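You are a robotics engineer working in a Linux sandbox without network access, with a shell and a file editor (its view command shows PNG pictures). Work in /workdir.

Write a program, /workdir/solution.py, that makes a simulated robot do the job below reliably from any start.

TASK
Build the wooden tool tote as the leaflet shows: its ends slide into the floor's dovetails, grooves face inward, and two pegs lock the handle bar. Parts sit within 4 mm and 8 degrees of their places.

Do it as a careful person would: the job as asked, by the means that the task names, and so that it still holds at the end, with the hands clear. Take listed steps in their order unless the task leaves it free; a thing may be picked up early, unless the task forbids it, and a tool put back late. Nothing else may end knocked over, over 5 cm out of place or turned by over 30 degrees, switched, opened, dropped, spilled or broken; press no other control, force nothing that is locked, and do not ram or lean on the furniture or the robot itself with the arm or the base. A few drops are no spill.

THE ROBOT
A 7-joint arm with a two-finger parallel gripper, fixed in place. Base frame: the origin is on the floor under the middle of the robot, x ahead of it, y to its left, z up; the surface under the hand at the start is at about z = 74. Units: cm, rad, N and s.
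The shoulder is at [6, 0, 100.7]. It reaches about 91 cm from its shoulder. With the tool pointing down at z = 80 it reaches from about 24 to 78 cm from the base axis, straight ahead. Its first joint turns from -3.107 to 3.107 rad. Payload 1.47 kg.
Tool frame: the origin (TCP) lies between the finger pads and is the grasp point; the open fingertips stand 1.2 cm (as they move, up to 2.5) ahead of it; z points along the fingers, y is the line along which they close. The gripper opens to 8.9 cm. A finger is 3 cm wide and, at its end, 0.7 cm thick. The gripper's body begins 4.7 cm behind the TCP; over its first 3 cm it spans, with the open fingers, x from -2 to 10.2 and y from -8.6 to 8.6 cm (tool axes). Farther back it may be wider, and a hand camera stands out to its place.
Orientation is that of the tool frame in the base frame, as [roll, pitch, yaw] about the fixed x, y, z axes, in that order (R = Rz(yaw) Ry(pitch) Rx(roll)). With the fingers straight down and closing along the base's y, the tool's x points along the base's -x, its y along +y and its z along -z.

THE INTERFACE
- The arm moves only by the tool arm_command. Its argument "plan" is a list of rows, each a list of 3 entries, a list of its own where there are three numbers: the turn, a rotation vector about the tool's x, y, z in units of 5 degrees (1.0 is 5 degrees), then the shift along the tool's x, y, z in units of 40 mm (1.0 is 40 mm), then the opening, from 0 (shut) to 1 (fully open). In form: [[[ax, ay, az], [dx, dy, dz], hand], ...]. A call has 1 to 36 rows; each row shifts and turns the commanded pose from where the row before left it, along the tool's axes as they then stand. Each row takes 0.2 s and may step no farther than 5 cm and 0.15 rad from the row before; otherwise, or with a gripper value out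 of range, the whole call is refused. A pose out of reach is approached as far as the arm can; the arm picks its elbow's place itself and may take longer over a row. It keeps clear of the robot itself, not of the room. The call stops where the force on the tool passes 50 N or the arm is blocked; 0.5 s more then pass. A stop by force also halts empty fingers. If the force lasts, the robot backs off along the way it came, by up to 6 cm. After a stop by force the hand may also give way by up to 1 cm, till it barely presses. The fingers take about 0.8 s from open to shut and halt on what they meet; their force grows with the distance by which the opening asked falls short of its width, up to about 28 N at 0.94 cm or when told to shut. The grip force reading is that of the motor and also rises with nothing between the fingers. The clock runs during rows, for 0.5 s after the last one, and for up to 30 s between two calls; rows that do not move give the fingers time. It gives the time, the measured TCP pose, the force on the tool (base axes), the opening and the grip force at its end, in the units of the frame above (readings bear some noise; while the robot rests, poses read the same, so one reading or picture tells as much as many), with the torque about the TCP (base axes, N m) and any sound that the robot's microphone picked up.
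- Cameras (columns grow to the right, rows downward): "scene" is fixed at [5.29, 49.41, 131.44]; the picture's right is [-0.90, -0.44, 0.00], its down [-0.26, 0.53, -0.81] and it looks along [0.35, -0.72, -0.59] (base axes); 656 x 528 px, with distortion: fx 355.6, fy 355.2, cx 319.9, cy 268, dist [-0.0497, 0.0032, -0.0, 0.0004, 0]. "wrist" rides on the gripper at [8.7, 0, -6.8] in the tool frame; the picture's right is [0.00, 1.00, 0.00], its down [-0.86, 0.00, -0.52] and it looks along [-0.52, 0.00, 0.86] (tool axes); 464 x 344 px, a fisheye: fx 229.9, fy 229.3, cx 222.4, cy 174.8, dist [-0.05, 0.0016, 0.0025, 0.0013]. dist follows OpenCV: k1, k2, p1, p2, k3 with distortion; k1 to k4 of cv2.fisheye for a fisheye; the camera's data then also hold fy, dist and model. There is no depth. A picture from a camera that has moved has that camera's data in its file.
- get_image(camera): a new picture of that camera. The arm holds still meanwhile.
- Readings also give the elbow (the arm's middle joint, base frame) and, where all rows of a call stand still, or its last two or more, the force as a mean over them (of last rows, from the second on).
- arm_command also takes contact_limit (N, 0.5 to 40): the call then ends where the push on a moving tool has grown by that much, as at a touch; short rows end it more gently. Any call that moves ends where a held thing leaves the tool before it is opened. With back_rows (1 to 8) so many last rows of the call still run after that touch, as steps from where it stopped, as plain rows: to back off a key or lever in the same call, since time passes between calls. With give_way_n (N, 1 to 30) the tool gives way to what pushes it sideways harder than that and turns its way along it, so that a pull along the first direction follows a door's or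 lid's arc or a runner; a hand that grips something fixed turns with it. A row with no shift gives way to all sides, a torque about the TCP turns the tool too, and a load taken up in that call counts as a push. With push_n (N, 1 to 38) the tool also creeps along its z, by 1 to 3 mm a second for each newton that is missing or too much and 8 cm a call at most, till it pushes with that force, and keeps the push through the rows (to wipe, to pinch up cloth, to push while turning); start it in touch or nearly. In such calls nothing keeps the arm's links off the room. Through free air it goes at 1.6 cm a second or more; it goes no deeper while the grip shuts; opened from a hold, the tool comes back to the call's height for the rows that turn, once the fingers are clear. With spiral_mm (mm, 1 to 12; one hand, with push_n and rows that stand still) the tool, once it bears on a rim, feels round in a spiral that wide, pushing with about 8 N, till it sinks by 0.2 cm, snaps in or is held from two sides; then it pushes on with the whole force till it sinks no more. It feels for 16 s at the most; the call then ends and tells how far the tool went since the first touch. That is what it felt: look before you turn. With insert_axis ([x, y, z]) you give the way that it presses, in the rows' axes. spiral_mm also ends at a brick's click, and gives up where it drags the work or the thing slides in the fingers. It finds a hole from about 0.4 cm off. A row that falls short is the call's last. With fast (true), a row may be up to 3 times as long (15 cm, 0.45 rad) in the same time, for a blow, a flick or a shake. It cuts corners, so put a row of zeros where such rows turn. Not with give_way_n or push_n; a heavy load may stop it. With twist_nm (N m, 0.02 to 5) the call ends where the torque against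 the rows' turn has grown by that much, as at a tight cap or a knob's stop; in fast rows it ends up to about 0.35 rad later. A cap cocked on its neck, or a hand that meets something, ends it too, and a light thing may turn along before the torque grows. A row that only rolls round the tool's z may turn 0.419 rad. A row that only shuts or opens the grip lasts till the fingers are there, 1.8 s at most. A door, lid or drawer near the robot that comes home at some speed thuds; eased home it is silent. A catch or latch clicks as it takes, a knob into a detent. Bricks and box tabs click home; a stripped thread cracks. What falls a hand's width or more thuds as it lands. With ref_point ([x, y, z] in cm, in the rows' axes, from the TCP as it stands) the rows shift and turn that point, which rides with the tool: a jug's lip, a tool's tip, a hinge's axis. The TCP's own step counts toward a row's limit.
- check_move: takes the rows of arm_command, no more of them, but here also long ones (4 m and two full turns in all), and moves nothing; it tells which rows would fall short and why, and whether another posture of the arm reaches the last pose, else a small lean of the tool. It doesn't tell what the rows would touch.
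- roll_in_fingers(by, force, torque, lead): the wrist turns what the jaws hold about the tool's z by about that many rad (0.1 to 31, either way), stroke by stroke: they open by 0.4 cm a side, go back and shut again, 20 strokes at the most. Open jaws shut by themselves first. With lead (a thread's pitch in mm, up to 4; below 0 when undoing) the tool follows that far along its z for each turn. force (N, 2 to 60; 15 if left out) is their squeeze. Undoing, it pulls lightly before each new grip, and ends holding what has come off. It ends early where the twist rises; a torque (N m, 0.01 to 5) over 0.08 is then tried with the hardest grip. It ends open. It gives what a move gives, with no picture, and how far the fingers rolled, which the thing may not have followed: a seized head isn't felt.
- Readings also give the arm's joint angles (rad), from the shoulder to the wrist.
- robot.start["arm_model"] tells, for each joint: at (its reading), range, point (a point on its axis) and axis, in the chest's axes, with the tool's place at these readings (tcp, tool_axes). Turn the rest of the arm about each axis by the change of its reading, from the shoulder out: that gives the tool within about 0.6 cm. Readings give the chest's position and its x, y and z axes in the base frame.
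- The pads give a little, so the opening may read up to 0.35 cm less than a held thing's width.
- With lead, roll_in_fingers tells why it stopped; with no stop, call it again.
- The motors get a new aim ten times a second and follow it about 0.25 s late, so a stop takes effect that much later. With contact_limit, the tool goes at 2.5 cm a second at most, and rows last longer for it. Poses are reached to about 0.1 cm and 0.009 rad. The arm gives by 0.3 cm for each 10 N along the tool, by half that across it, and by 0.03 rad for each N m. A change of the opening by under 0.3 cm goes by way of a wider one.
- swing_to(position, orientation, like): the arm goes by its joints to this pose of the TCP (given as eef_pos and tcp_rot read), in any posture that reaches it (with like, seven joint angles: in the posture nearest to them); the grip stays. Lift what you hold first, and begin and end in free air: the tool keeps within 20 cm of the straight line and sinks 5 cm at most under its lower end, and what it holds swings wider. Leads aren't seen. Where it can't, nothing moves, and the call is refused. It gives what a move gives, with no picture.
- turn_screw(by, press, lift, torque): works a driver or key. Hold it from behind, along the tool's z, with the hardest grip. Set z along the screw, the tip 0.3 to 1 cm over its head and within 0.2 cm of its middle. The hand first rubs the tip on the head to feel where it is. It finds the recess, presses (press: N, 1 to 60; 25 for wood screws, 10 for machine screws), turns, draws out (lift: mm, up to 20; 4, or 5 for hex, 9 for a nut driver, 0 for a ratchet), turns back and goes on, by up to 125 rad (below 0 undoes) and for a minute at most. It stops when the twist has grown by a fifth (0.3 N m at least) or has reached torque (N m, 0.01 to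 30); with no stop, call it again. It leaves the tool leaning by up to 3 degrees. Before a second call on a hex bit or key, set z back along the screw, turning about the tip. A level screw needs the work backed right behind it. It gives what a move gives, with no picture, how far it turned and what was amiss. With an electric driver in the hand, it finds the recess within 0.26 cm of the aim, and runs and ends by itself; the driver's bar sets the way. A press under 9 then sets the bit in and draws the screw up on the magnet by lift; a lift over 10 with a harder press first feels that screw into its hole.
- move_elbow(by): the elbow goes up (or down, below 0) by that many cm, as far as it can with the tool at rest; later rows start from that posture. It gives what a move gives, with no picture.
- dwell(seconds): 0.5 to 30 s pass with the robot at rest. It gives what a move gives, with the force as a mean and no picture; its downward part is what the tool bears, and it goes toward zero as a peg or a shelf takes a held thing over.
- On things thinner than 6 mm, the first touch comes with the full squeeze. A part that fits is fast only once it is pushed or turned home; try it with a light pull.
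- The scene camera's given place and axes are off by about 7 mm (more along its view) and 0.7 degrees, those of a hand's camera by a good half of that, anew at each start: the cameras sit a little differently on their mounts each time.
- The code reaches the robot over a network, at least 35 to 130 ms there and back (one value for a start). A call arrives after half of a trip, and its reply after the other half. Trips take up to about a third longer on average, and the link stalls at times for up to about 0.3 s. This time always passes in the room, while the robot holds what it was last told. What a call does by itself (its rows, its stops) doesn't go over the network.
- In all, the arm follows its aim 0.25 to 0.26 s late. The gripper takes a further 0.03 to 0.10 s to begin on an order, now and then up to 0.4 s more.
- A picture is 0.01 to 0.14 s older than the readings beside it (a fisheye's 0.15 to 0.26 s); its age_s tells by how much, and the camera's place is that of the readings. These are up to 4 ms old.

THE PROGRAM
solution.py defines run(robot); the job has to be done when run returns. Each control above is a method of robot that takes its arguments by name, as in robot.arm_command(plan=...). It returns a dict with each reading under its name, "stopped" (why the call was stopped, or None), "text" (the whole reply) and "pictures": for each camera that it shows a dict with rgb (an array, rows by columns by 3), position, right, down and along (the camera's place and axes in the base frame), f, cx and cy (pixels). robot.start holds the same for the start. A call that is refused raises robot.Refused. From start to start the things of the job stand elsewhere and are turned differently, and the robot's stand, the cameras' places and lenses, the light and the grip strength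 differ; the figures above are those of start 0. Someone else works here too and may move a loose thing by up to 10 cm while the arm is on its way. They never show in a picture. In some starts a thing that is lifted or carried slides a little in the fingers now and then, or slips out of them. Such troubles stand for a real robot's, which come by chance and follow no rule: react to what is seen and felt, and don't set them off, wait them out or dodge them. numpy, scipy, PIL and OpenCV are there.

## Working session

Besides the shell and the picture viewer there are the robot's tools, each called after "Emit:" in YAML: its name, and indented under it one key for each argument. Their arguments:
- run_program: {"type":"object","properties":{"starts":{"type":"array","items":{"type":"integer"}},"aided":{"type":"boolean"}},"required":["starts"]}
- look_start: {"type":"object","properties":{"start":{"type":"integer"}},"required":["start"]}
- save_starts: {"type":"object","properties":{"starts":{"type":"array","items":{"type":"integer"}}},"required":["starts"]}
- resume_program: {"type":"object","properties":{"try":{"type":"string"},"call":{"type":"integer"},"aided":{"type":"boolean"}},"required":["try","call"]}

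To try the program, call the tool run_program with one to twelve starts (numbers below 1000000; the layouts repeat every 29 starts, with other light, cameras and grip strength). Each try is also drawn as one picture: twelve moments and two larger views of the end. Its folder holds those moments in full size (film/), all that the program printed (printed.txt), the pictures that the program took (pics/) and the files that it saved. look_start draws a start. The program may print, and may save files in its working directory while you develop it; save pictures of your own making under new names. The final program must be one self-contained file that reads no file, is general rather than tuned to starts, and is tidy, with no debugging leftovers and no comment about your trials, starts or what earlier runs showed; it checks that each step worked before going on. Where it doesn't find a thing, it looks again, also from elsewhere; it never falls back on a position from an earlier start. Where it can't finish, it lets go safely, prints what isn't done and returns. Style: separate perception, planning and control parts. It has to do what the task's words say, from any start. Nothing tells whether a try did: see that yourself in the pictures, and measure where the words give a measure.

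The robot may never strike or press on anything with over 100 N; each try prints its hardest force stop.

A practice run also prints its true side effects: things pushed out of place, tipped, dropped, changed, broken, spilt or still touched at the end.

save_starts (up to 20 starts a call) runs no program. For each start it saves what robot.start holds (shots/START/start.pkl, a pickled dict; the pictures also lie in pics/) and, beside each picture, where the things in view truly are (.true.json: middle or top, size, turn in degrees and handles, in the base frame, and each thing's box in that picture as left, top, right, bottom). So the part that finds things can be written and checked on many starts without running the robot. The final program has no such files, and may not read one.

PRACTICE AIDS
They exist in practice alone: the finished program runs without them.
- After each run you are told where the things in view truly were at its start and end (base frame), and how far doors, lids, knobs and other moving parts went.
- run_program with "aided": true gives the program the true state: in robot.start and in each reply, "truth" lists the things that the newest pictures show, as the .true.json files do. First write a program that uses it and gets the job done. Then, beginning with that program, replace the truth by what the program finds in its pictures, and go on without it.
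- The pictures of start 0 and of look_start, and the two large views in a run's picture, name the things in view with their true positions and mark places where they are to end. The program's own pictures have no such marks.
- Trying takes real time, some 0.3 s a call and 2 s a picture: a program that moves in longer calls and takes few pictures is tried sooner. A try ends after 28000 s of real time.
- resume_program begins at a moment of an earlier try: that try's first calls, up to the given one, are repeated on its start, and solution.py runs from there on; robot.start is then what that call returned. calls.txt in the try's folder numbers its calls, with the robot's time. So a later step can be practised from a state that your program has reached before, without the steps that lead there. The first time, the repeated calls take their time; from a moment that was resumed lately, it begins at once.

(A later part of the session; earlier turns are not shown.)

```bash
cd /workdir; cat src/5_job.py
```

```text
# ======================================================================================
# The job
# ======================================================================================

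class Lookout:
    """Takes the empty hand about and keeps the world's model true to the pictures."""

    def __init__(self, robot):
        self.arm, self.world = Arm(robot), World()
        self.built = set()
        self.trails = {}

    def on_board(self, T):
        return self.world.kit.T @ T

    def aim(self):
        """The pose that the tool was told to hold, on the board."""
        return inverse(self.world.kit.T) @ self.arm.aim

    def hover(self, goal):
        """Takes the empty hand over everything to a pose given on the board."""
        way = Planner(self.world).overpass(self.aim(), goal, round(self.arm.opening))
        self.arm.move(*[(self.on_board(T), 3.5) for T in way + [goal]])
        self.arm.trim()

    def look(self, *cameras):
        return [self.world.view(self.arm.picture(camera), self.arm.tool, self.arm.opening) for camera in cameras]

    def look_from(self, spots):
        """Wrist pictures from those of the tool poses that the arm reaches."""
        views = []
        for spot in spots:
            way = Planner(self.world).overpass(self.aim(), spot, round(self.arm.opening))
            if self.arm.reaches([self.on_board(T) for T in way + [spot]]):
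                self.hover(spot)
                views += self.look("wrist")
        return views

    def match(self, views, free, reaches=(8, 4, 2, 2)):
        """Matches the board, the tote and the given frames with new pictures."""
        world = self.world
        loose = {world.kit: NUDGED, world.floor: IN_STOPS, **{part: IN_PLAY for part in self.built}, **free}
        if not all(view.fisheye for view in views):
            loose[world.scene_camera] = STEADY
        support = world.fit(views, loose, reaches=reaches, expected={world.floor: pose()})
        world.tool.T = self.arm.tool
        return support

    def inspect(self, part, uncertainty, *cameras):
        """Sees exactly where a part is, from where the hand is."""
        views, expected = self.look("wrist", *cameras), part.T
        share = self.match(views, {part: uncertainty})[part].share
        if max(share, self.world.refit(views, part, part, uncertainty, [expected] + lengthwise(part)).share) < 0.55:
            self.lose(part)
            raise Trouble("it is not where it should be")

    def lose(self, part, trail=None):
        self.trails[part] = trail or [self.world.place_of(part)]
        self.world.missing.add(part)

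    def find_board(self):
        """Places the board roughly; where the pictures do not show it, looks from elsewhere."""
        world, arm = self.world, self.arm
        views = self.look("scene")
        arm.move((at_height(arm.aim, max(arm.aim[2, 3], lookout(0)[2, 3] - 5)), 3))
        for azimuth in (20, -30, 70, None):
            score, world.kit.T = world.guess_kit(views)
            if score > 0.3:
                world.fit(views, {world.kit: (2, 2, 1, 0.001, 0.001, 0.04)}, reaches=(10, 6, 3))
                first = at_height(self.on_board(SURVEY_POSES[0]), arm.aim[2, 3])
                arm.swing(first, ready_joints(first))
                if self.survey():
                    return
            if azimuth is not None:
                arm.swing(lookout(azimuth), ready_joints(lookout(azimuth)))
                views = self.look("wrist", "scene")
        raise Trouble("the board is not to be seen")

    def survey(self):
        """Goes over the board to place it exactly and learn how the cameras sit; tells whether it is there."""
        world, arm = self.world, self.arm
        free = {world.kit: (2, 2, 1, 0.002, 0.002, 0.04), world.wrist_camera: (0.5, 0.5, 0.5, 0.01, 0.01, 0.01)}
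        expected = {world.kit: shift(*world.kit.T[:3, 3]) @ turn("z", heading(world.kit.T)),
                    world.wrist_camera: CAMERA_MOUNT, world.floor: pose()}
        views = []
        for spot in SURVEY_POSES:
            arm.move(*[(self.on_board(spot), 3.5)] * 3)
            views += self.look("wrist")
            support = world.fit(views, free, reaches=(14, 8, 4) if len(views) == 1 else (8, 4), expected=expected)
            if support[world.floor].share < 0.4:
                return False
            arm.prepare_opening(3)
        free.update({part: resting(part.T) for part in world.parts.values()})
        free[world.floor] = IN_STOPS
        for _ in range(2):
            support = world.fit(views, free, reaches=(3, 2), expected=expected)
            world.learn_spread(views)
        scene = self.look("scene")
        for reaches in ((10, 6, 3, 2), (2,)):
            world.fit(scene, {world.scene_camera: (1, 1, 1, 0.015, 0.015, 0.015)}, reaches=reaches)
            world.learn_spread(scene)
        self.account_for_parts(views, support)
        return True

    def account_for_parts(self, views, support):
        """Searches the views for the parts that are missing or that they deny."""
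        world = self.world
        for part in world.parts.values():
            if part not in self.built and support[part].share < 0.6 and support[part].balance < -10:
                self.lose(part)
        for part in world.parts.values():
            if part in world.missing:
                racks = [joint.goal for joint in rack_joints(part.shape, world.room(part))]
                Search(world, part, views, self.trails[part]).run([self.trails[part][-1], seat_of(part, world)] + racks)

    def take_stock(self, wanted):
        """Looks over the board, from ever more places, till the wanted part is accounted for."""
        world, views = self.world, []
        near = self.trails[wanted][-1] if wanted in world.missing else world.place_of(wanted)
        for spots in search_poses(apply(near, wanted.shape.middle)):
            views += self.look_from(spots)
            if not views:
                continue
            loose = {part: resting(world.place_of(part)) for part in world.parts.values()
                     if part not in self.built and part not in world.missing}
            support = self.match(views, loose)
            if support[world.fittings].share < 0.4:
                world.kit.T = world.guess_kit(views)[1]
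                support = self.match(views, {world.kit: (2, 2, 0.1, 0.002, 0.002, 0.04), **loose}, (14, 8, 4, 2))
            self.account_for_parts(views, support)
            if wanted not in world.missing:
                return
        raise Trouble("it is not to be found")


class Builder(Lookout):
    """Moves the parts into their joints, checks each and tries again where a step fails."""
    ROUNDS = 10

    def __init__(self, robot):
        super().__init__(robot)
        self.held, self.slides = None, 0

    # ---- holding

    def grip(self):
        """The tool's pose in the held part's frame."""
        return inverse(self.world.grip.T @ self.held.T)

    def held_pose(self):
        return inverse(self.world.kit.T) @ self.arm.tool @ inverse(self.grip())

    def tool_for(self, T):
        """The tool's pose that puts the held part at a pose given on the board."""
        return self.on_board(T) @ self.grip()

    def feel_to(self, T, step, force):
        return self.arm.attempt((self.tool_for(T), step), contact_limit=force)

    def ease_home(self, T, way):
        """Takes the held part the last bit to a pose, and makes up for what the arm lags along a direction."""
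        self.feel_to(T, 0.05, 8)
        for _ in range(3):
            short = (T[:3, 3] - self.held_pose()[:3, 3]) @ way
            if 0.04 < abs(short) < 0.4:
                self.arm.attempt((self.on_board(shift(*(short * way)) @ self.aim()), 0.05), contact_limit=6)

    def check_hold(self, touched=False):
        """Sees how the tote stands and whether the held part has slid in the fingers; returns the views."""
        world, views = self.world, self.look("wrist", "scene")
        self.match(views, {world.grip: HELD_FAST}, (4, 3, 2))
        self.slides += world.follow_slide(views, self.held, touched or self.slides > 0)
        self.arm.trim()
        return views

    def approach(self, part, move, opening):
        """Takes the hand to the start of a move and sees that the part is still there."""
        part.T = part.T @ move.naming
        planned = self.world.place_of(part)
        self.arm.prepare_opening(opening)
        self.hover(shift(*move.run_up) @ planned @ move.grip)
        self.inspect(part, resting(planned))
        if gap(planned, self.world.place_of(part)) > 1.5:
            raise Trouble("it has been moved")

    def push(self, part, move):
        """Sets the shut fingertips behind a part, pushes it along and sees where it has got to."""
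        world, arm = self.world, self.arm
        self.approach(part, move, 0)
        arm.attempt((self.on_board(world.place_of(part) @ move.grip), 0.3), contact_limit=3)
        arm.attempt((at_height(self.on_board(move.joint.goal @ move.grip), arm.aim[2, 3]), 0.3), contact_limit=6)
        arm.back_off()
        arm.move(*[(shift(z=3) @ arm.aim, 0.6)] * 2)
        self.lose(part, [world.place_of(part), move.joint.goal])
        self.take_stock(part)

    def pick(self, part, move):
        world, arm = self.world, self.arm
        self.approach(part, move, move.width + FINGER_PLAY)
        outside, near, goal = (self.on_board(shift(*back) @ world.place_of(part) @ move.grip)
                               for back in (move.run_up, 0.4 * unit(move.run_up), (0, 0, 0)))
        arm.attempt((outside, 1), (near, 0.5), (goal, 0.1), contact_limit=5)
        if gap(arm.tool, goal) > 0.5 or not arm.grip(move.width):
            arm.set_opening(move.width + FINGER_PLAY)
            arm.move((outside, 0.8))
            raise Trouble("the fingers did not get hold of it")
        off = to_vector(inverse(arm.tool) @ goal) * (1, 0, 1, 0, 1, 0)
        world.grip.T, part.T, part.parent = from_vector(off), inverse(move.grip), world.grip
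        world.tool.T, self.held, self.slides = arm.tool, part, 0

    def carry(self, planner, joint):
        """Lifts the held part clear and takes it to the start of a joint. After a touch it looks and goes higher."""
        arm = self.arm
        for sag in SAG + np.arange(3):
            load = planner.load(self.grip(), round(arm.opening, 1), sag)
            top = planner.clear_above(self.aim(), load)
            way = [self.on_board(T) for T in [top] + planner.route(top, joint.start @ self.grip(), load)]
            if (arm.attempt((shift(z=0.4) @ arm.aim, 0.2), (way[0], 0.5), contact_limit=8)
                    and arm.attempt(*[(T, 1) for T in way], contact_limit=4)):
                arm.attempt(*arm.easing(self.tool_for(joint.start), step=0.4), contact_limit=4)
                return
            arm.back_off()
            self.check_hold(touched=True)
        raise Trouble("it catches on something")

    def let_go(self):
        """Opens the fingers a little and takes them off the part."""
        world, arm, part = self.world, self.arm, self.held
        grip, width = self.grip(), round(arm.opening, 1)
        part.T, part.parent, self.held = self.held_pose(), world.kit, None
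        run_up = Planner(world, part).run_up(part.T, grip, width)
        away = self.on_board(shift(*(-5 * DOWN if run_up is None else run_up)) @ self.aim())
        arm.prepare_opening(width + FINGER_PLAY)
        arm.move((arm.aim, 1), *[(away, 1.2)] * 3)
        arm.trim()

    def put_away(self):
        """Frees the hand after a step has failed."""
        world, arm, part = self.world, self.arm, self.held
        if arm.opening < 0.3:
            self.lose(part, [inverse(world.kit.T) @ T @ inverse(self.grip()) for T in arm.trail])
            part.T, part.parent, self.held = self.trails[part][-1], world.kit, None
            return
        planner = Planner(world, part)
        joints = [joint for joint in rack_joints(part.shape, planner.room)
                  if planner.hand_fits(joint.poses_from(joint.depth) @ self.grip(), round(arm.opening, 1)).all()]
        try:
            if not joints:
                raise Trouble("no rack can take it")
            joint = min(joints, key=lambda joint: gap(self.tool_for(joint.goal), arm.aim))
            self.carry(planner, joint)
            self.check_hold(touched=True)
            self.slide(joint)
        except Trouble:
            if arm.opening < 0.3:
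                raise
            height = apply(self.held_pose(), part.shape.corners)[:, 2].min()
            arm.attempt((shift(z=-height) @ arm.aim, 0.4), contact_limit=3)
        self.let_go()
        self.lose(part)

    # ---- joining

    def slide(self, joint, short=0.0, force=4.0):
        """Slides the held part along a joint till it is so far short of the goal.

        Where it catches on a rim it feels round; elsewhere, or if that has not helped, it backs off and looks.
        """
        arm, least_left, stalls = self.arm, np.inf, 0
        marks = [mark for rim in joint.rims for mark in ((rim + 0.3, 0.4), (rim - 0.5, 0.07))] + [(short + 0.3, 0.3)]
        while True:
            left = joint.left(self.held_pose())
            legs = [(self.tool_for(joint.short_by(mark)), step) for mark, step in marks if short < mark < left]
            if arm.attempt(*legs, (self.tool_for(joint.short_by(short)), 0.08), contact_limit=force):
                return
            left = joint.left(self.held_pose())
            if abs(left - short) < 0.25:
                return
            stalls, least_left = (0 if left < least_left - 0.5 else stalls + 1), min(left, least_left)
            if stalls > 2:
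                break
            if stalls != 1 and any(abs(left - rim) < 0.7 for rim in joint.rims):
                arm.feel_round(self.world.kit.T[:3, :3] @ joint.way, 3, 0.3)
                if joint.astray(self.held_pose()):
                    break
            else:
                back = joint.short_by(left + 0.3 * np.sign(left - short))
                self.feel_to(shift(z=0.05 * (-1) ** stalls) @ back, 0.1, 10)
                self.check_hold(touched=True)
                force += 2
        raise Trouble("it does not go in")

    def line_up(self, part, short=None):
        """Looks, sets the held part in line with its joint and returns that. After a slide it looks again."""
        for _ in range(3):
            slides = self.slides
            self.check_hold()
            joint = joint_of(part, self.world)
            goal = joint.short_by(joint.left(self.held_pose()) if short is None else short)
            self.arm.attempt(*self.arm.easing(self.tool_for(goal), step=0.4), contact_limit=4)
            if self.slides == slides:
                break
        return joint

    def fit_end(self, part):
        joint = self.line_up(part)
        if joint.left(self.held_pose()) > 1:
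            self.slide(joint, 0.4, 5)
            self.match(self.look("wrist"), {self.world.grip: (0.1, 0.03, 0.05, 0.002, 0.005, 0.002)})
            self.arm.trim()
        self.ease_home(joint_of(part, self.world).goal, joint.way)

    def fit_from_above(self, part):
        joint = joint_of(part, self.world)
        for rim, short in zip(joint.rims, [rim + 0.8 for rim in joint.rims[1:]] + [0]):
            if joint.left(self.held_pose()) > rim:
                joint = self.line_up(part, rim + 0.7)
            if joint.left(self.held_pose()) > short:
                self.slide(joint, short)

    def wiggle(self, joint, start, end, rows, sway, heave):
        """Moves the bar along and sways it, so that an end that it has tilted can fall back upright."""
        k = np.arange(1, rows + 1)
        fade = np.minimum((rows - k) / 8, 1)
        path = np.c_[np.interp(k, (0, rows - 8), (start, end)), sway * fade * np.sin(k * np.pi / 4),
                     heave * fade * np.sin(k * np.pi / 14)]
        legs = [(self.tool_for(joint.goal @ shift(*p)), 1) for p in path]
        return self.arm.attempt(*legs, contact_limit=7) or self.feel_to(joint.short_by(end), 0.1, 6)

    def ends_upright(self, touched=False):
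        """Whether both ends' windows stand over their slots."""
        views = self.check_hold(touched)
        return all(self.world.lean_of(self.world.parts[name], views) < 0.35 for name in ENDS)

    def enter_window(self, part, halfway):
        """Works the bar's tip into the next window. A miss tilts the ends, and pushes back only once they stop."""
        for misses, (sway, heave) in enumerate(((0.25, 0.125), (0.35, 0.35), (0.45, 0.5))):
            joint = joint_of(part, self.world, halfway)
            rim = joint.rims[-1]
            self.arm.move(*self.arm.easing(self.tool_for(joint.short_by(rim + 0.8)), step=0.5), contact_limit=6)
            self.ends_upright(touched=misses > 0)
            joint = joint_of(part, self.world, halfway)
            self.feel_to(joint.short_by(rim - 0.1), 0.1, 4)
            if (self.wiggle(joint, rim - 0.1, rim - 1.0, 36, sway, heave)
                    and self.arm.resistance(self.world.kit.T[:3, :3] @ joint.way) < 2.6 and self.ends_upright()):
                return
        raise Trouble("it does not go into the window")

    def fit_bar(self, part, halfway):
        joint = joint_of(part, self.world, halfway)
        if joint.left(self.held_pose()) > joint.rims[-1] - 0.5:
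            self.enter_window(part, halfway)
            joint = joint_of(part, self.world, halfway)
        left = joint.left(self.held_pose())
        if left > 4:
            self.arm.move((self.tool_for(joint.short_by(1)), 0.5), contact_limit=6)
            left = 1
        if not (self.wiggle(joint, left, 0, 72 if left > 1.5 else 24, 0.15, 0.05) and self.ends_upright()):
            raise Trouble("it drags the ends along")
        goal = shift(z=-0.08) @ joint_of(part, self.world, halfway).goal
        centred = shift(z=0.07) @ self.world.floor.T @ SEATS[part.name]
        self.ease_home(goal if halfway else between(goal, centred, 0.5), joint.way)

    def press_peg(self, part):
        """Presses a peg down with the fingertips, which also tells whether it is home."""
        arm, home = self.arm, self.on_board(press_pose(seat_of(part, self.world)))
        above = shift(z=3) @ home
        arm.prepare_opening(0)
        arm.move(*[(above, 1)] * 4)
        for force in (8, 18):
            arm.attempt((shift(z=-0.7) @ home, 0.15), contact_limit=force)
            proud = arm.tool[2, 3] - home[2, 3]
            if proud < 0.35:
                break
        arm.prepare_opening(3)
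        arm.move(*[(above, 1)] * 3)
        if proud < -0.45:
            self.lose(part)
            raise Trouble("it is not in its hole")
        return proud if proud > 0.35 else 0.0

    # ---- deciding

    def first_in_reach(self, planner, moves, straight):
        for move in itertools.islice(moves, 60):
            way = planner.outline(move, self.aim(), straight)
            if way and self.arm.reaches([self.on_board(T) for T in way]):
                return move
        return None

    def choose(self, planner, joints, exact_only, entered=False):
        """The easiest move into one of the joints that the arm reaches, or None."""
        return self.first_in_reach(planner, planner.moves(joints, exact_only, entered), entered)

    def choose_rack(self, planner):
        """The easiest move into another rack, if need be with the part on end; or None."""
        shape = planner.part.shape
        for on_end in (False, True):
            racks = [rack for rack in rack_joints(shape, planner.room, on_end)
                     if rack.left_for(shape, planner.place) is None]
            move = self.choose(planner, racks, False)
            if move:
                return move
        return None

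    def choose_detour(self, planner):
        """A move that lays the part down where it can be gripped for a rack; or None."""
        for joint in lying_joints(planner.part.shape, planner.room):
            move = self.choose(planner, [joint], False)
            if move and self.choose_rack(planner.supposing(joint.goal)):
                return move
        return None

    def plan(self, part, joint=None, entered=False):
        """A planner and its move: into the joint if a grip allows it, or else to a place for a better grip.

        A part that no other place would serve better may be taken with no room to spare.
        Where the hand has no room at all, the leaflet is taken to stand a little farther back.
        """
        racked = any(rack.left_for(part.shape, self.world.place_of(part)) is not None
                     for rack in rack_joints(part.shape, self.world.room(part)))
        for leeway in (0, 1, 2, 3):
            planner = Planner(self.world, part, leeway)
            move = joint and self.choose(planner, [joint], True, entered)
            if not move and joint and (racked or entered):
                move = self.choose(Planner(self.world, part, leeway, spare=0), [joint], True, entered)
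            if not move and not entered:
                move = self.choose_rack(planner) or self.choose_detour(planner)
            if move:
                return planner, move
        move = self.first_in_reach(planner, planner.pushes(), True)
        if not move:
            raise Trouble(f"there is no way to grip the {part.name}")
        return planner, move

    def stow(self, part, planner, move):
        """Brings a part to a place out of the way, where it can be gripped better."""
        if not move.width:
            return self.push(part, move)
        self.pick(part, move)
        self.carry(planner, move.joint)
        self.check_hold()
        if move.joint.rims:
            self.slide(move.joint)
        else:
            self.feel_to(move.joint.goal, 0.15, 3)
        self.let_go()
        part.T = settled(at_height(part.T, move.joint.goal[2, 3]), part.shape)
        self.inspect(part, resting(part.T))

    def join(self, part, halfway, retreat, entered):
        """Fits the held part and lets it go. If that fails, draws it back."""
        try:
            if part.shape is BAR:
                self.fit_bar(part, halfway)
            elif part.shape is END:
                self.fit_end(part)
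            else:
                self.fit_from_above(part)
        except Slipped:
            raise
        except Trouble:
            if not self.arm.attempt(*[(self.tool_for(T), 0.3) for T in retreat], contact_limit=12) or entered:
                self.let_go()
            raise
        self.let_go()
        proud = self.press_peg(part) if part.shape is PEG else 0.0
        seat = shift(z=proud) @ seat_of(part, self.world)
        part.T = at_height(part.T, seat[2, 3]) if part.shape in (END, BAR) else seat
        self.inspect(part, SEATED, "scene")

    def advance(self, part):
        """Makes the next move that brings a part nearer to its seat."""
        world = self.world
        left = joint_of(part, world).left_for(part.shape, world.place_of(part))
        entered = left is not None
        halfway = part.shape is BAR and not (entered and left < SLOT_X + 1.5)
        joint = joint_of(part, world, halfway)
        for other in world.parts.values():
            if other not in (part, *self.built, *world.missing) and not entered and blocks(other, part, joint, world):
                return self.stow(other, *self.plan(other))
        planner, move = self.plan(part, joint, entered)
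        if move.joint is not joint:
            return self.stow(part, planner, move)
        self.pick(part, move)
        if not entered:
            self.carry(planner, joint)
        self.join(part, halfway, [self.held_pose()] if entered else [joint.mouth, joint.start], entered)

    def is_home(self, part, slack):
        """Whether a part sits in its seat; one that slides in sideways may be so far short of it or beyond."""
        off, angle = misfit(part, seat_of(part, self.world), self.world)
        way = joint_of(part, self.world).way
        along = abs(off @ way) < slack if part.shape in (END, BAR) else off[2] < 0.25
        return part not in self.world.missing and along and np.linalg.norm(np.cross(off, way)) < 0.45 and angle < 4

    def install(self, part):
        unsure = part in self.world.missing
        self.built.discard(part)
        for attempt in range(self.ROUNDS):
            try:
                if self.held:
                    self.put_away()
                if unsure:
                    self.take_stock(part)
                    unsure = False
                if not self.is_home(part, 0.15 + 0.03 * attempt):
                    self.advance(part)
                if self.is_home(part, 0.15 + 0.03 * attempt):
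                    part.attach(self.world.floor)
                    self.built.add(part)
                    return
            except Trouble as trouble:
                print(f"Trouble with the {part.name}: {trouble}.")
                unsure = True
        raise Trouble(f"the {part.name} is not in its place")

    def review(self):
        """Looks the tote over and returns the parts that are not in their places."""
        world = self.world
        views = self.look_from(REVIEW_POSES)
        support = self.match(views, {part: SEATED for part in self.built})
        faults = []
        for name, part in world.parts.items():
            off, angle = misfit(part, world.floor.T @ SEATS[name], world)
            if part not in self.built or support[part].share < 0.4 or np.linalg.norm(off) > 0.4 or angle > 8:
                faults.append(name)
        return faults

    def free_hand(self):
        """Lets go safely of whatever is held, and rises."""
        for _ in range(2):
            if self.held:
                with contextlib.suppress(Trouble):
                    self.put_away()
        self.arm.attempt((at_height(self.arm.aim, max(self.arm.aim[2, 3], TABLE_Z + 26)), 2))

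    def build(self):
        """Returns the names of the parts that are not in their places at the end."""
        try:
            self.find_board()
            for name in STEPS:
                self.install(self.world.parts[name])
            return self.review()
        except Trouble as trouble:
            print(f"Giving up: {trouble}.")
            self.free_hand()
            return [name for name, part in self.world.parts.items() if part not in self.built]


def run(robot):
    faults = Builder(robot).build()
    print(f"Not done: {', '.join(faults)}." if faults else "The tote is built.")
```

```bash
cd /workdir; cat src/4_planning.py
```

```text
# ======================================================================================
# Planning
# ======================================================================================

SHOULDER = np.array([6.0, 0.0, 100.7])
ARM_LENGTH = 64.9      # from the shoulder to the wrist, stretched out
WRIST_OFFSET = (24.7, 7.6)    # from the TCP to the wrist, along the tool and across it
CLEAR_Z = 19.5         # at this height over the board the empty hand clears the tote
DOWN = np.array([0.0, 0.0, -1.0])
FINGER_PLAY = 1.3      # how much wider than a part the fingers open
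SAG = 1.2              # how far a carried part may slide in the fingers without touching anything

# Where the parts belong, in the floor's frame and in the leaflet's order.
SEATS = {
    "first end": shift(SLOT_X, 0, FLOOR_TOP - TAIL_HEIGHT),
    "second end": shift(-SLOT_X, 0, FLOOR_TOP - TAIL_HEIGHT) @ turn("z", 180),
    "first side": shift(0, GROOVE_Y, 0.3) @ turn("z", 180),
    "second side": shift(0, -GROOVE_Y, 0.3),
    "first divider": shift(5.5, 0, FLOOR_TOP),
    "second divider": shift(0, 0, FLOOR_TOP),
    "third divider": shift(-5.5, 0, FLOOR_TOP),
    "handle bar": shift(0, 0, 12.7),
    "first peg": shift(PEG_HOLE_X, 0, 13.7 - PEG_SHANK),
    "second peg": shift(-PEG_HOLE_X, 0, 13.7 - PEG_SHANK),
}
ENDS = ("first end", "second end")

# The ends slide easily in their dovetails, so they are looked over once more before the bar goes in.
STEPS = (*list(SEATS)[:7], *ENDS, *list(SEATS)[7:])

# The parts that take each kind of part, and the height on it at which they first meet.
TAKERS = {SIDE: (ENDS, 7.2), DIVIDER: (("first side", "second side"), 5.6), BAR: (ENDS, 0.0),
          PEG: (("handle bar",), PEG_SHANK)}

# The half turns that leave a part the same.
SYMMETRIES = {END: "", SIDE: "", DIVIDER: "xyz", BAR: "xyz", PEG: "z"}

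# How deep a part goes into its rack.
RACK_DEPTH = {END: 2.4, SIDE: 2.2, DIVIDER: 1.8, BAR: 0.0, PEG: 2.0}

# Where there is room to lay a part down: x, y and the level.
OPEN_SPOTS = [(0, 0, FLOOR_TOP), (-3, -11, 0), (-3, 11, 0), (26, 0, 0), (-27, 1, 0), (27, 11, 0)]

# How the parts can be pinched: the axis across the fingers, the width, the points between the pads,
# and whether that holds the part exactly enough to fit it.
PINCHES = {
    END: [(0, 1.2, [(0, 0, 10.3)], True), (0, 1.2, [(0, y, 3) for y in (-3.5, 3.5)], False),
          (2, 5.7, [(0, y, 3.75) for y in (-7.0, -6.7, -6.1, 6.1, 6.7, 7.0)], False)],
    SIDE: [(1, 1.0, [(x, 0, z) for x in (-8, -2, 2, 8) for z in (1.8, 5.4)], True),
           (2, 7.2, [(x, 0, 3.6) for x in (-8, -2, 2, 8)], False)],
    DIVIDER: [(0, 0.8, [(0, y, z) for y in (-3.5, -2.5, 0, 2.5, 3.5) for z in (1.1, 4.57)], True),
              (2, 5.67, [(0, y, 2.83) for y in (-3.5, -2, 0, 2, 3.5)], False)],
    BAR: [(axis, 2.0, [(x, 0, 0) for x in (-8, -6, -3, 3, 6, 8)], True) for axis in (1, 2)],
    PEG: [(0, 1.16, [(0, 0, 4.75)], True), (0, 1.16, [(0, 0, 3.6), (0, 0, 2.2)], False),
          (1, 2.36, [(0, 0, 4.3), (0, 0, 5.0)], False), (2, 4.97, [(0, 0, 2.48)], False)],
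}


def downward(x, y, z, facing=90, lean=0):
    """A tool pose that points down, with the camera towards the heading `facing` and the fingers leaning that way."""
    return shift(x, y, z) @ turn("z", facing) @ turn("x", 180) @ turn("y", lean)


SURVEY_POSES = [downward(0, 0, 25), downward(-20, 0, 21, 90, 20), downward(-10, -2, 19.5, 10),
                downward(4, 0, 9, 0), downward(4, 0, 9, 90, -15), downward(2, 0, 9, 180), downward(22, -2, 19.5)]
REVIEW_POSES = [downward(9, -5, 22, 135, 20), downward(-9, -5, 22, 45, 20), downward(0, -3, 25, 90, 10)]


def lookout(azimuth):
    """A pose in the base frame, high over the table, from which to look for the board."""
    return turn("z", azimuth) @ downward(42, 0, TABLE_Z + 38, 0, 20)


def search_poses(near):
    """Rounds of tool poses from which to look for a part: around a point, over the whole board, then obliquely."""
    x, y = np.clip(near[0], -26, 26), np.clip(near[1], -10, 6)
    return [[downward(x + 11, y - 2, 23, 160, 20), downward(x, y - 7, 23, 90, 20), downward(x - 11, y - 2, 23, 20, 20)],
            [downward(u, -8, 27, 90, 25) for u in (-24, 0, 24)],
            [downward(x - 14, y - 8, 21, 45, 45), downward(x, y + 1, 21, 90, 0), downward(x + 14, y - 8, 21, 135, 45)]]


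def ready_joints(goal):
    """A posture with the elbow up for a tool pose that points down."""
    azimuth = np.arctan2(*(goal[:2, 3] - SHOULDER[:2])[::-1])
    roll = (azimuth - np.radians(heading(goal)) + np.pi) % (2 * np.pi) - np.pi
    return [float(azimuth), -0.4, 0.0, 2.1, 0.0, 1.3, float(roll)]


def namings(shape):
    return [pose()] + [shape.turned(axis, 180) for axis in SYMMETRIES[shape]]


def seat_of(part, world):
    """Where the part belongs on the board, given how the parts that take it really stand."""
    seat = world.floor.T @ SEATS[part.name]
    if part.shape not in TAKERS:
        return seat
    names, height = TAKERS[part.shape]
    joints = []
    for name in names:
        there, joint = SEATS[name], apply(SEATS[part.name], (0, 0, height))
        if len(names) == 2:
            across = np.argmax(np.abs(there[:2, 3]))
            joint[across] = there[across, 3]
        joints.append((apply(world.floor.T, joint), apply(world.place_of(world.parts[name]) @ inverse(there), joint)))
    planned, real = np.array(joints).transpose(1, 0, 2)
    span, offsets = planned[-1] - planned[0], real - planned
    yaw = np.cross(span, offsets[-1] - offsets[0])[2] / max(span @ span, 1)
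    mean = offsets.mean(0) * {BAR: (0, 1, 0), PEG: (1, 1, 1)}.get(part.shape, (1, 1, 0))
    return shift(*mean) @ pose(seat[:3, 3], turn("z", np.degrees(yaw))[:3, :3] @ seat[:3, :3])


def misfit(part, seat, world):
    """The shift of the part's middle from a seat, and its turn in degrees."""
    T = min((world.place_of(part) @ naming for naming in namings(part.shape)), key=lambda T: gap(T, seat))
    return (apply(T, part.shape.middle) - apply(seat, part.shape.middle),
            np.degrees(np.linalg.norm(to_vector(inverse(seat) @ T)[3:])))


class Joint:
    """A straight way by which a part goes to a goal.

    The rims are the distances from the goal at which the part enters something. The gate is the point
    where it first does so, and the part comes to the way's mouth from `aside`.
    """

    def __init__(self, goal, way, rims, gate=None, aside=(0, 0, 0)):
        self.goal, self.way, self.rims = goal, np.array(way, float), rims
        self.depth = max(rims, default=0)
        self.mouth = self.short_by(self.depth + 0.8)
        self.gate = self.mouth[:3, 3] if gate is None else gate
        self.start = shift(*aside) @ self.mouth

    def short_by(self, distance):
        return shift(*(-distance * self.way)) @ self.goal

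    def left(self, T):
        return (self.goal[:3, 3] - T[:3, 3]) @ self.way

    def astray(self, T):
        """Whether a part at the pose is off the way."""
        on_way = self.short_by(self.left(T))
        off = apply(T @ inverse(on_way), self.gate) - self.gate
        turned = np.linalg.norm(to_vector(inverse(on_way) @ T)[3:])
        return turned > 0.5 or np.linalg.norm(np.cross(off, self.way)) > 0.6

    def holds(self, T):
        """Whether a part at the pose has entered already."""
        return -5 < self.left(T) < self.depth and not self.astray(T)

    def left_for(self, shape, T):
        """How far a part at the pose has still to go, however its frame is named; None if it has not entered."""
        return next((self.left(T @ naming) for naming in namings(shape) if self.holds(T @ naming)), None)

    def poses_from(self, left):
        return np.array([self.short_by(distance) for distance in np.linspace(left, 0, 2 + int(abs(left) / 2))])


def joint_of(part, world, halfway=False):
    """The way into the part's seat. The bar needs a new grip `halfway`, where it balances in the first end."""
    seat, planned = seat_of(part, world), world.floor.T @ SEATS[part.name]
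    if part.shape is END:
        way = world.floor.T[:3, 1]
        return Joint(shift(z=0.08) @ seat, way, (9.9,), seat[:3, 3] - 5 * way, (0, 0, 1.4))
    if part.shape is BAR:
        line = shift(z=0.15) @ seat
        goal, rims = (line @ shift(SLOT_X), (15.9,)) if halfway else (line, (27.4, 4.4))
        return Joint(goal, -line[:3, 0], rims, apply(line, (SLOT_X, 0, 0)), (1, 0, 0))
    if part.shape is PEG:
        # The play in its hole lets a peg make up for that of the bar. It drops the last bit, as the end is in the way.
        drop = np.r_[np.clip((planned - seat)[:2, 3], -0.1, 0.1), -1.55]
        rim = at_height(seat, max(seat[2, 3], planned[2, 3]) + PEG_SHANK)
        return Joint(shift(*drop) @ rim, unit(drop), (1.55,), aside=(1.6 * np.sign(seat[0, 3]), 0, 0.7))
    joint = Joint(shift(z=0.1) @ seat, DOWN, (7.1, 4.35, 1.4) if part.shape is SIDE else (5.6,))
    place = world.place_of(part)
    if part.shape is SIDE and joint.holds(place) and joint.left(place) < joint.rims[1]:
        # Once in the grooves, a side takes the ends along; what counts then is that it clears the floor's edge.
        return Joint(planned @ shift(0, -0.05, 0.1), DOWN, joint.rims)
    return joint


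def press_pose(seat):
    """Where the shut fingertips touch a peg that is home, clear of the end beside it."""
    x, y, z = apply(seat, (0, 0, PEG.high[2] + 0.1 + fingertip_lead(0)))
    return downward(x + 0.3 * np.sign(x), y, z)


def blocks(other, part, joint, world):
    """Whether another part lies in the way that a part takes into its joint."""
    way = np.r_[joint.poses_from(joint.left(joint.mouth)), [joint.start]]
    return other.shape.distance(apply(inverse(world.place_of(other)) @ way, part.shape.skin)).min() < 1.2


def rack_joints(shape, room, on_end=False):
    """The ways into the free racks for a shape; a plate can also stand on end in them."""
    stances = [pose()]
    if on_end:
        stances = [turn("xyz"[np.argmin(shape.size)], angle) for angle in (90, -90) if shape not in (BAR, PEG)]
    joints = []
    for (kind, rack), stance, half_turn in itertools.product(RACKS.values(), stances, (0, 180)):
        if kind is shape and room.clearance(rack, [shape.middle]) > 0.3:
            corners = apply(stance, shape.corners)
            foot = corners[corners[:, 2] < corners[:, 2].min() + 0.01]
            stance = shift(*-(foot.min(0) + foot.max(0)) / 2) @ stance
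            goal = shift(z=0.1 + shape.low[2]) @ rack @ turn("z", half_turn) @ stance
            if room.clearance(goal, shape.skin) > -0.15:
                joints.append(Joint(goal, DOWN, (RACK_DEPTH[shape],)))
    return joints


def lying_joints(shape, room):
    """The ways to lay a part down: on top of an empty rack, where the fingers get well round it, or on the board."""
    spots = [(*rack[:2, 3], RACK_DEPTH[kind], heading(rack) + 90 * (kind is not SIDE), 180)
             for kind, rack in RACKS.values() if kind in (END, SIDE, DIVIDER) and shape in (SIDE, DIVIDER)]
    spots += [(x, y, z, 0, 45) for x, y, z in OPEN_SPOTS]
    stances = [turn("x", face) if shape in (SIDE, BAR) else turn("z", 90) @ turn("y", face) for face in (90, -90)]
    stances += [turn("x", edge) for edge in (76, -76) if shape is PEG]
    joints = []
    for (x, y, z, along, step), stance in itertools.product(spots, stances):
        lying = stance @ shift(*-shape.middle)
        for yaw in range(0, 360, step):
            goal = shift(x, y, z - apply(lying, shape.corners)[:, 2].min()) @ turn("z", along + yaw) @ lying
            if room.clearance(shift(z=0.6) @ goal, shape.skin) > 0.5:
                joints.append(Joint(goal, DOWN, ()))
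    return joints


@functools.lru_cache(maxsize=None)
def grips_of(shape):
    """For each pinch, a stack of tool poses in the part's frame, the width and whether it is fit for the joints."""
    grips = []
    for axis, width, points, exact in PINCHES[shape]:
        closing, depth = [turn("z", -90), pose(), turn("x", 90)][axis], shift(z=1.2 - fingertip_lead(width))
        grips.append((np.array([shift(*point) @ closing @ turn("y", angle) @ turn("z", flip) @ depth
                                for point, angle, flip in itertools.product(points, range(0, 360, 15), (0, 180))]),
                      width, exact))
    return grips


def tool_poses(c):
    """The poses for rows of position, facing and two tilts."""
    rotations = Rotation.from_rotvec(c[:, 3:4] * (0, 0, 1)) * Rotation.from_rotvec(np.c_[c[:, 4:], np.zeros(len(c))])
    return poses(c[:, :3], rotations * Rotation.from_rotvec((np.pi, 0, 0)))


def leg_poses(a, b, cm, rad):
    """Poses from one set of tool coordinates to another, at most so far apart."""
    count = max(np.linalg.norm(b[:3] - a[:3]) / cm, np.linalg.norm(b[3:] - a[3:]) / rad, 1)
    return tool_poses(np.linspace(a, b, int(np.ceil(count)) + 1)[1:])


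# A way to move a part: how its frame is renamed, the tool's pose in that frame, the width held,
# the shift from which the tool comes in, and the joint to which the part goes.
Move = collections.namedtuple("Move", "naming grip width run_up joint")


class Planner:
    """Chooses grips and ways for the hand that keep clear of all known things but the part to be moved."""
    MARGIN = 1.1

    def __init__(self, world, part=None, leeway=0.0, spare=0.12):
        self.room, self.part, self.spare = world.room(part, leeway), part, spare
        self.place = part and world.place_of(part)
        self.shoulder = apply(inverse(world.kit.T), SHOULDER)

    def in_reach(self, T):
        """For each of a stack of tool poses, whether the arm is long enough for it."""
        back = T[:, :3, 3] - WRIST_OFFSET[0] * T[:, :3, 2] - self.shoulder
        along = (back * T[:, :3, 2]).sum(1)
        across = np.linalg.norm(np.cross(back, T[:, :3, 2]), axis=1)
        return np.hypot(along, across - WRIST_OFFSET[1]) < ARM_LENGTH - 1

    def coordinates(self, T):
        """Position, facing and tilts of a tool pose. The facing is counted so that the wrist keeps off its stop."""
        R = Rotation.from_matrix(T[:3, :3] * (1, -1, -1))
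        ahead = np.arctan2(*(T[:2, 3] - self.shoulder[:2])[::-1])
        facing = (2 * np.arctan2(*R.as_quat()[2:]) - ahead + np.pi) % (2 * np.pi) - np.pi + ahead
        return np.r_[T[:3, 3], facing, (Rotation.from_rotvec((0, 0, -facing)) * R).as_rotvec()[:2]]

    @staticmethod
    def _corners(path):
        """Poses along a path of tool coordinates; each corner comes twice, so that the arm does not cut it."""
        legs = [leg_poses(a, b, np.inf, 0.6) for a, b in zip(path, path[1:]) if np.abs(a - b).max() > 1e-6]
        return [T for leg in legs for T in (*leg, leg[-1])]

    def overpass(self, start, goal, opening):
        """A way for the empty hand over everything."""
        a, b = self.coordinates(start), self.coordinates(goal)
        for z in np.arange(CLEAR_Z, 40, 2):
            high_a, high_b = (np.r_[c[:2], max(c[2], z), c[3:]] for c in (a, b))
            if self.room.clearance(leg_poses(high_a, high_b, 1.5, 0.1), hand_shape(opening).skin, 0).min() > 1.4:
                return self._corners([a, high_a, high_b, b])
        raise Trouble("there is no free way for the hand")

    def load(self, grip, width, sag=SAG):
        """Points on the hand and on the held part, in the tool's frame, with room for the part to slide so far."""
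        part = apply(inverse(grip), self.part.shape.skin)
        return np.vstack([hand_shape(width).skin[::2], part[::2], part + (0, 0, sag)])

    def clear_above(self, T, load):
        """The tool pose raised till its load is clear of everything."""
        for rise in np.arange(0, 18, 0.25):
            if self.room.clearance(shift(z=rise) @ T, load, 0) > self.MARGIN:
                return shift(z=rise) @ T
        raise Trouble("there is no room above it")

    def route(self, start, goal, load):
        """A free way for the loaded hand that is short, low and well inside the board, as poses after the start."""
        a, b = self.coordinates(start), self.coordinates(self.clear_above(goal, load))
        rises = (0, 1.5, 3, 5, 8, 11, 14, 18)
        stops = [tuple(a[:2]), tuple(b[:2]), *itertools.product(range(-32, 33, 8), (-11.5, -9.5, -7, 0, 7, 9.5, 11.5))]
        paths = np.array([[a, (*a[:2], za, *a[3:]), (a[0], y if square else a[1], za, *a[3:]), (x, y, za, *turned),
                           (x, y, zb, *turned), (*b[:2], zb, *b[3:]), b]
                          for za, zb, (x, y), turned, square in
                          itertools.product(a[2] + rises, b[2] + rises, stops, (a[3:], b[3:]), (False, True))])
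        lengths = np.linalg.norm(np.diff(paths[..., :3], axis=1), axis=2)
        heights = (paths[:, 1:, 2] + paths[:, :-1, 2]) / 2 - min(a[2], b[2])
        breadth = np.ptp(apply(self.place, self.part.shape.corners)[:, 1])
        outward = np.maximum(np.abs(paths[..., 1]) + breadth / 2 - 13, 0)
        risks = 0.15 * heights + 0.7 * (outward[:, 1:] + outward[:, :-1])
        costs = (lengths * (1 + risks) + 2 * (lengths > 0.01)).sum(1)

        @functools.lru_cache(maxsize=None)
        def free(p, q):
            leg = leg_poses(np.array(p), np.array(q), 0.9, 0.06)
            return self.in_reach(leg).all() and self.room.clearance(leg, load, 0).min() > self.MARGIN - 0.3

        for path in paths[np.argsort(costs)]:
            corners = [tuple(c) for c in path]
            if all(free(p, q) for p, q in zip(corners, corners[1:])):
                return self._corners(path)
        raise Trouble("there is no free way for it")

    def hand_fits(self, T, width):
        """For each of a stack of tool poses, whether the hand has room there, both shut on a width and opened."""
        skin = np.vstack([hand_shape(opening).skin for opening in (width, min(width + FINGER_PLAY, FULL_OPENING))])
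        fingers = skin[:, 2] > -2
        least = np.minimum(self.room.clearance(T, skin[fingers]), self.room.clearance(T, skin[~fingers]) - 0.28)
        return (least > self.spare) & self.in_reach(T)

    def _strain(self, T):
        """How awkward a tool pose is for the arm."""
        c = self.coordinates(T)
        ahead = np.arctan2(*(T[:2, 3] - self.shoulder[:2])[::-1])
        inward = max(-unit(T[:2, 3] - self.shoulder[:2]) @ T[:2, 2], 0)
        return c[4:] @ c[4:] + 0.01 * (c[3] - ahead) ** 4 + 0.3 * inward ** 2

    def run_up(self, place, grip, width):
        """The shift that takes the opened hand off the part to where it can rise freely; or None."""
        shape, tool = self.part.shape, place @ grip
        hand, shifts = hand_shape(min(width + FINGER_PLAY, FULL_OPENING)).skin, []
        for way in (upward(tool), -tool[:3, 2]):
            tools = np.array([shift(*(back * way)) @ tool for back in range(16)])
            apart = shape.distance(apply(inverse(place) @ tools, hand)).min(1)
            length = np.argmax(apart > 1.4)
            above = np.array([shift(z=rise) @ tools[length] for rise in (0, 2, 4, 7, 10)])
            if (length and apart[:length].min() > 0.15 and self.hand_fits(np.r_[tools[1:length], above], width).all()
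                    and shape.distance(apply(inverse(place) @ above, hand)).min() > 1):
                shifts.append(length * way)
        return min(shifts, key=np.linalg.norm, default=None)

    def _drawn_back(self, tools, width):
        """Those of the tool poses for which the hand finds room within 2 cm, each drawn back as far as it needs."""
        ways = np.array([upward(T) for T in tools]).reshape(-1, 3)
        raised = poses(2 * ways, Rotation.identity()) @ tools
        fits = self.hand_fits(raised, width)
        tools, ways, raised = tools[fits], ways[fits], raised[fits]
        for step in (2, 1, 0.5, 0.25, 0.125, 0.06):
            lower = poses(-step * ways, Rotation.identity()) @ raised
            better = self.hand_fits(lower, width) & (lower[:, 2, 3] > tools[:, 2, 3] - 1e-6)
            raised[better] = lower[better]
        return raised

    def holds(self):
        """For each pinch, the grips that the hand can take on the part where it is, with enough of it on the pads."""
        holds = []
        for grips, width, exact in grips_of(self.part.shape):
            tools = self.place @ grips
            grips = inverse(self.place) @ self._drawn_back(tools[tools[:, 2, 2] < 0.05], width)
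            pad = np.mgrid[-1.45:1.5:0.1, 0:1, -2.95:0:0.1].reshape(3, -1).T + (0, 0, fingertip_lead(width))
            areas = (self.part.shape.distance(apply(grips, pad)) < 0).sum(1) * 0.01
            areas *= self.part.shape.distance(apply(grips, hand_shape(width + 0.4).skin)).min(1) > 0.1
            holds.append((grips[areas > 0.3], areas[areas > 0.3], width, exact))
        return holds

    def _options(self, joints, exact_only, entered):
        """Joints, namings and grips with which the hand has room at both ends of the way, each with a cost."""
        shape = self.part.shape
        for joint, naming, (grips, areas, width, exact) in itertools.product(joints, namings(shape), self.holds):
            place, grips = self.place @ naming, inverse(naming) @ grips
            if (exact_only and not exact) or (entered and not joint.holds(place)):
                continue
            index = np.flatnonzero((joint.goal @ grips)[:, 2, 2] < 0.05)
            for i in index[self.hand_fits(joint.goal @ grips[index], width)]:
                grip, tools = grips[i], (place @ grips[i], joint.goal @ grips[i])
                lever = sum(np.linalg.norm((T[:3, :3] @ (apply(grip, (0, 0, 1.2)) - shape.middle))[:2])
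                            for T in (place, joint.goal))
                cost = sum(map(self._strain, tools)) + (0.02 + 0.04 / areas[i] ** 2) * lever + 0.01 * gap(*tools)
                yield cost + 0.5 * (shape is BAR and not tip_in_view(grip)), joint, naming, grip, width

    def moves(self, joints, exact_only, entered=False):
        """The ways to take the part into one of the joints, the easiest first."""
        for _, joint, naming, grip, width in sorted(self._options(joints, exact_only, entered), key=lambda o: o[0]):
            place = self.place @ naming
            if self.hand_fits(joint.poses_from(joint.left(place if entered else joint.mouth)) @ grip, width).all():
                run_up = self.run_up(place, grip, width)
                if run_up is not None and self.run_up(joint.goal, grip, width) is not None:
                    yield Move(naming, grip, width, run_up, joint)

    def _behind(self, way):
        """Tool poses in the part's frame from which the shut fingertips push it along a direction, the best first."""
        shape, lead, ahead = self.part.shape, fingertip_lead(0), np.degrees(np.arctan2(way[1], way[0]))
        x, y, _ = apply(self.place, shape.middle)
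        heights = apply(self.place, shape.corners)[:, 2]
        backs = poses(np.outer(np.arange(0, 20, 0.2), -way), Rotation.identity())
        tips = hand_shape(0).skin[hand_shape(0).skin[:, 2] > -1]
        for lean, facing, z in itertools.product((0, 20, -20, 40, -40), (90, 270, 0, 180), (0.35, 0.8, 1.5)):
            tool = downward(x, y, heights.min() + z, ahead + facing, lean) @ shift(1.6 * np.sign(lean), 0, -lead)
            grips = inverse(self.place) @ backs @ tool
            apart = shape.distance(apply(grips, tips)).min(1)
            if apart.min() < -0.15 and apart[-1] > 0.4:
                yield grips[np.flatnonzero(apart < 0.4)[-1] + 1]

    def _promise(self, place):
        """How good it would be to have pushed the part to a place, where it falls flat if it can."""
        shape = self.part.shape
        flat = self.room.lowered(levelled(place, shape, np.argmin(shape.size))[None], shape.skin)[0]
        x, y, z = apply(place, shape.middle)
        if apply(flat, shape.middle)[2] < z - 0.4:
            place = settled(shift(z=0.2) @ flat, shape)
        grips = sum(len(hold[0]) for hold in self.supposing(place).holds)
        return min(grips, 25) - 0.2 * gap(self.place, place) - max(abs(x) - 34, 0) - 2 * max(abs(y) - 11, 0)

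    def pushes(self):
        """The ways to push the part off with the shut fingertips, the most promising first."""
        skin = self.part.shape.skin + np.linalg.solve(self.place[:3, :3], (0, 0, 0.3))
        ways, least = [], min(self.room.clearance(self.place, skin), 0) - 0.12
        for far, angle in itertools.product((2.5, 4.5, 7, 11), range(0, 360, 30)):
            way = np.array([shift(*apply(turn("z", angle), (x, 0, 0))) @ self.place for x in np.linspace(0, far, 22)])
            if self.room.clearance(way, skin).min() > least:
                ways.append(way)
        for way in sorted(ways, key=lambda way: -self._promise(way[-1])):
            joint = Joint(way[-1], unit(way[-1, :3, 3] - way[0, :3, 3]), ())
            for grip in self._behind(joint.way):
                run_up = self.run_up(self.place, grip, 0) if self.hand_fits(way[::3] @ grip, 0).all() else None
                if run_up is not None:
                    yield Move(pose(), grip, 0, run_up, joint)

    def supposing(self, place):
        """A planner for the part at another place."""
        other = copy.copy(self)
        other.place = place
        vars(other).pop("holds", None)
        return other

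    def outline(self, move, start, straight):
        """The main tool poses of a move, straight or carried, to try whether the arm reaches them; or none."""
        tool = self.place @ move.naming @ move.grip
        try:
            way = self.overpass(start, shift(*move.run_up) @ tool, move.width) + [tool]
            if not straight:
                load = self.load(move.grip, move.width)
                way += self.route(self.clear_above(tool, load), move.joint.start @ move.grip, load)
        except Trouble:
            return []
        return way + [move.joint.goal @ move.grip]


def upward(tool):
    """The steepest direction in which the fingers can slide along the faces that they pinch."""
    return unit(-DOWN - tool[2, 1] * tool[:3, 1]) if abs(tool[2, 1]) < 0.9 else -tool[:3, 2]


def tip_in_view(grip):
    """Whether the wrist camera has the bar's leading tip before it, with this grip."""
    x, y, z = apply(inverse(grip @ CAMERA_MOUNT), (BAR.low[0] - 1.5, 0, 1))
    return np.hypot(x, y) < 0.85 * z and y < 0
```

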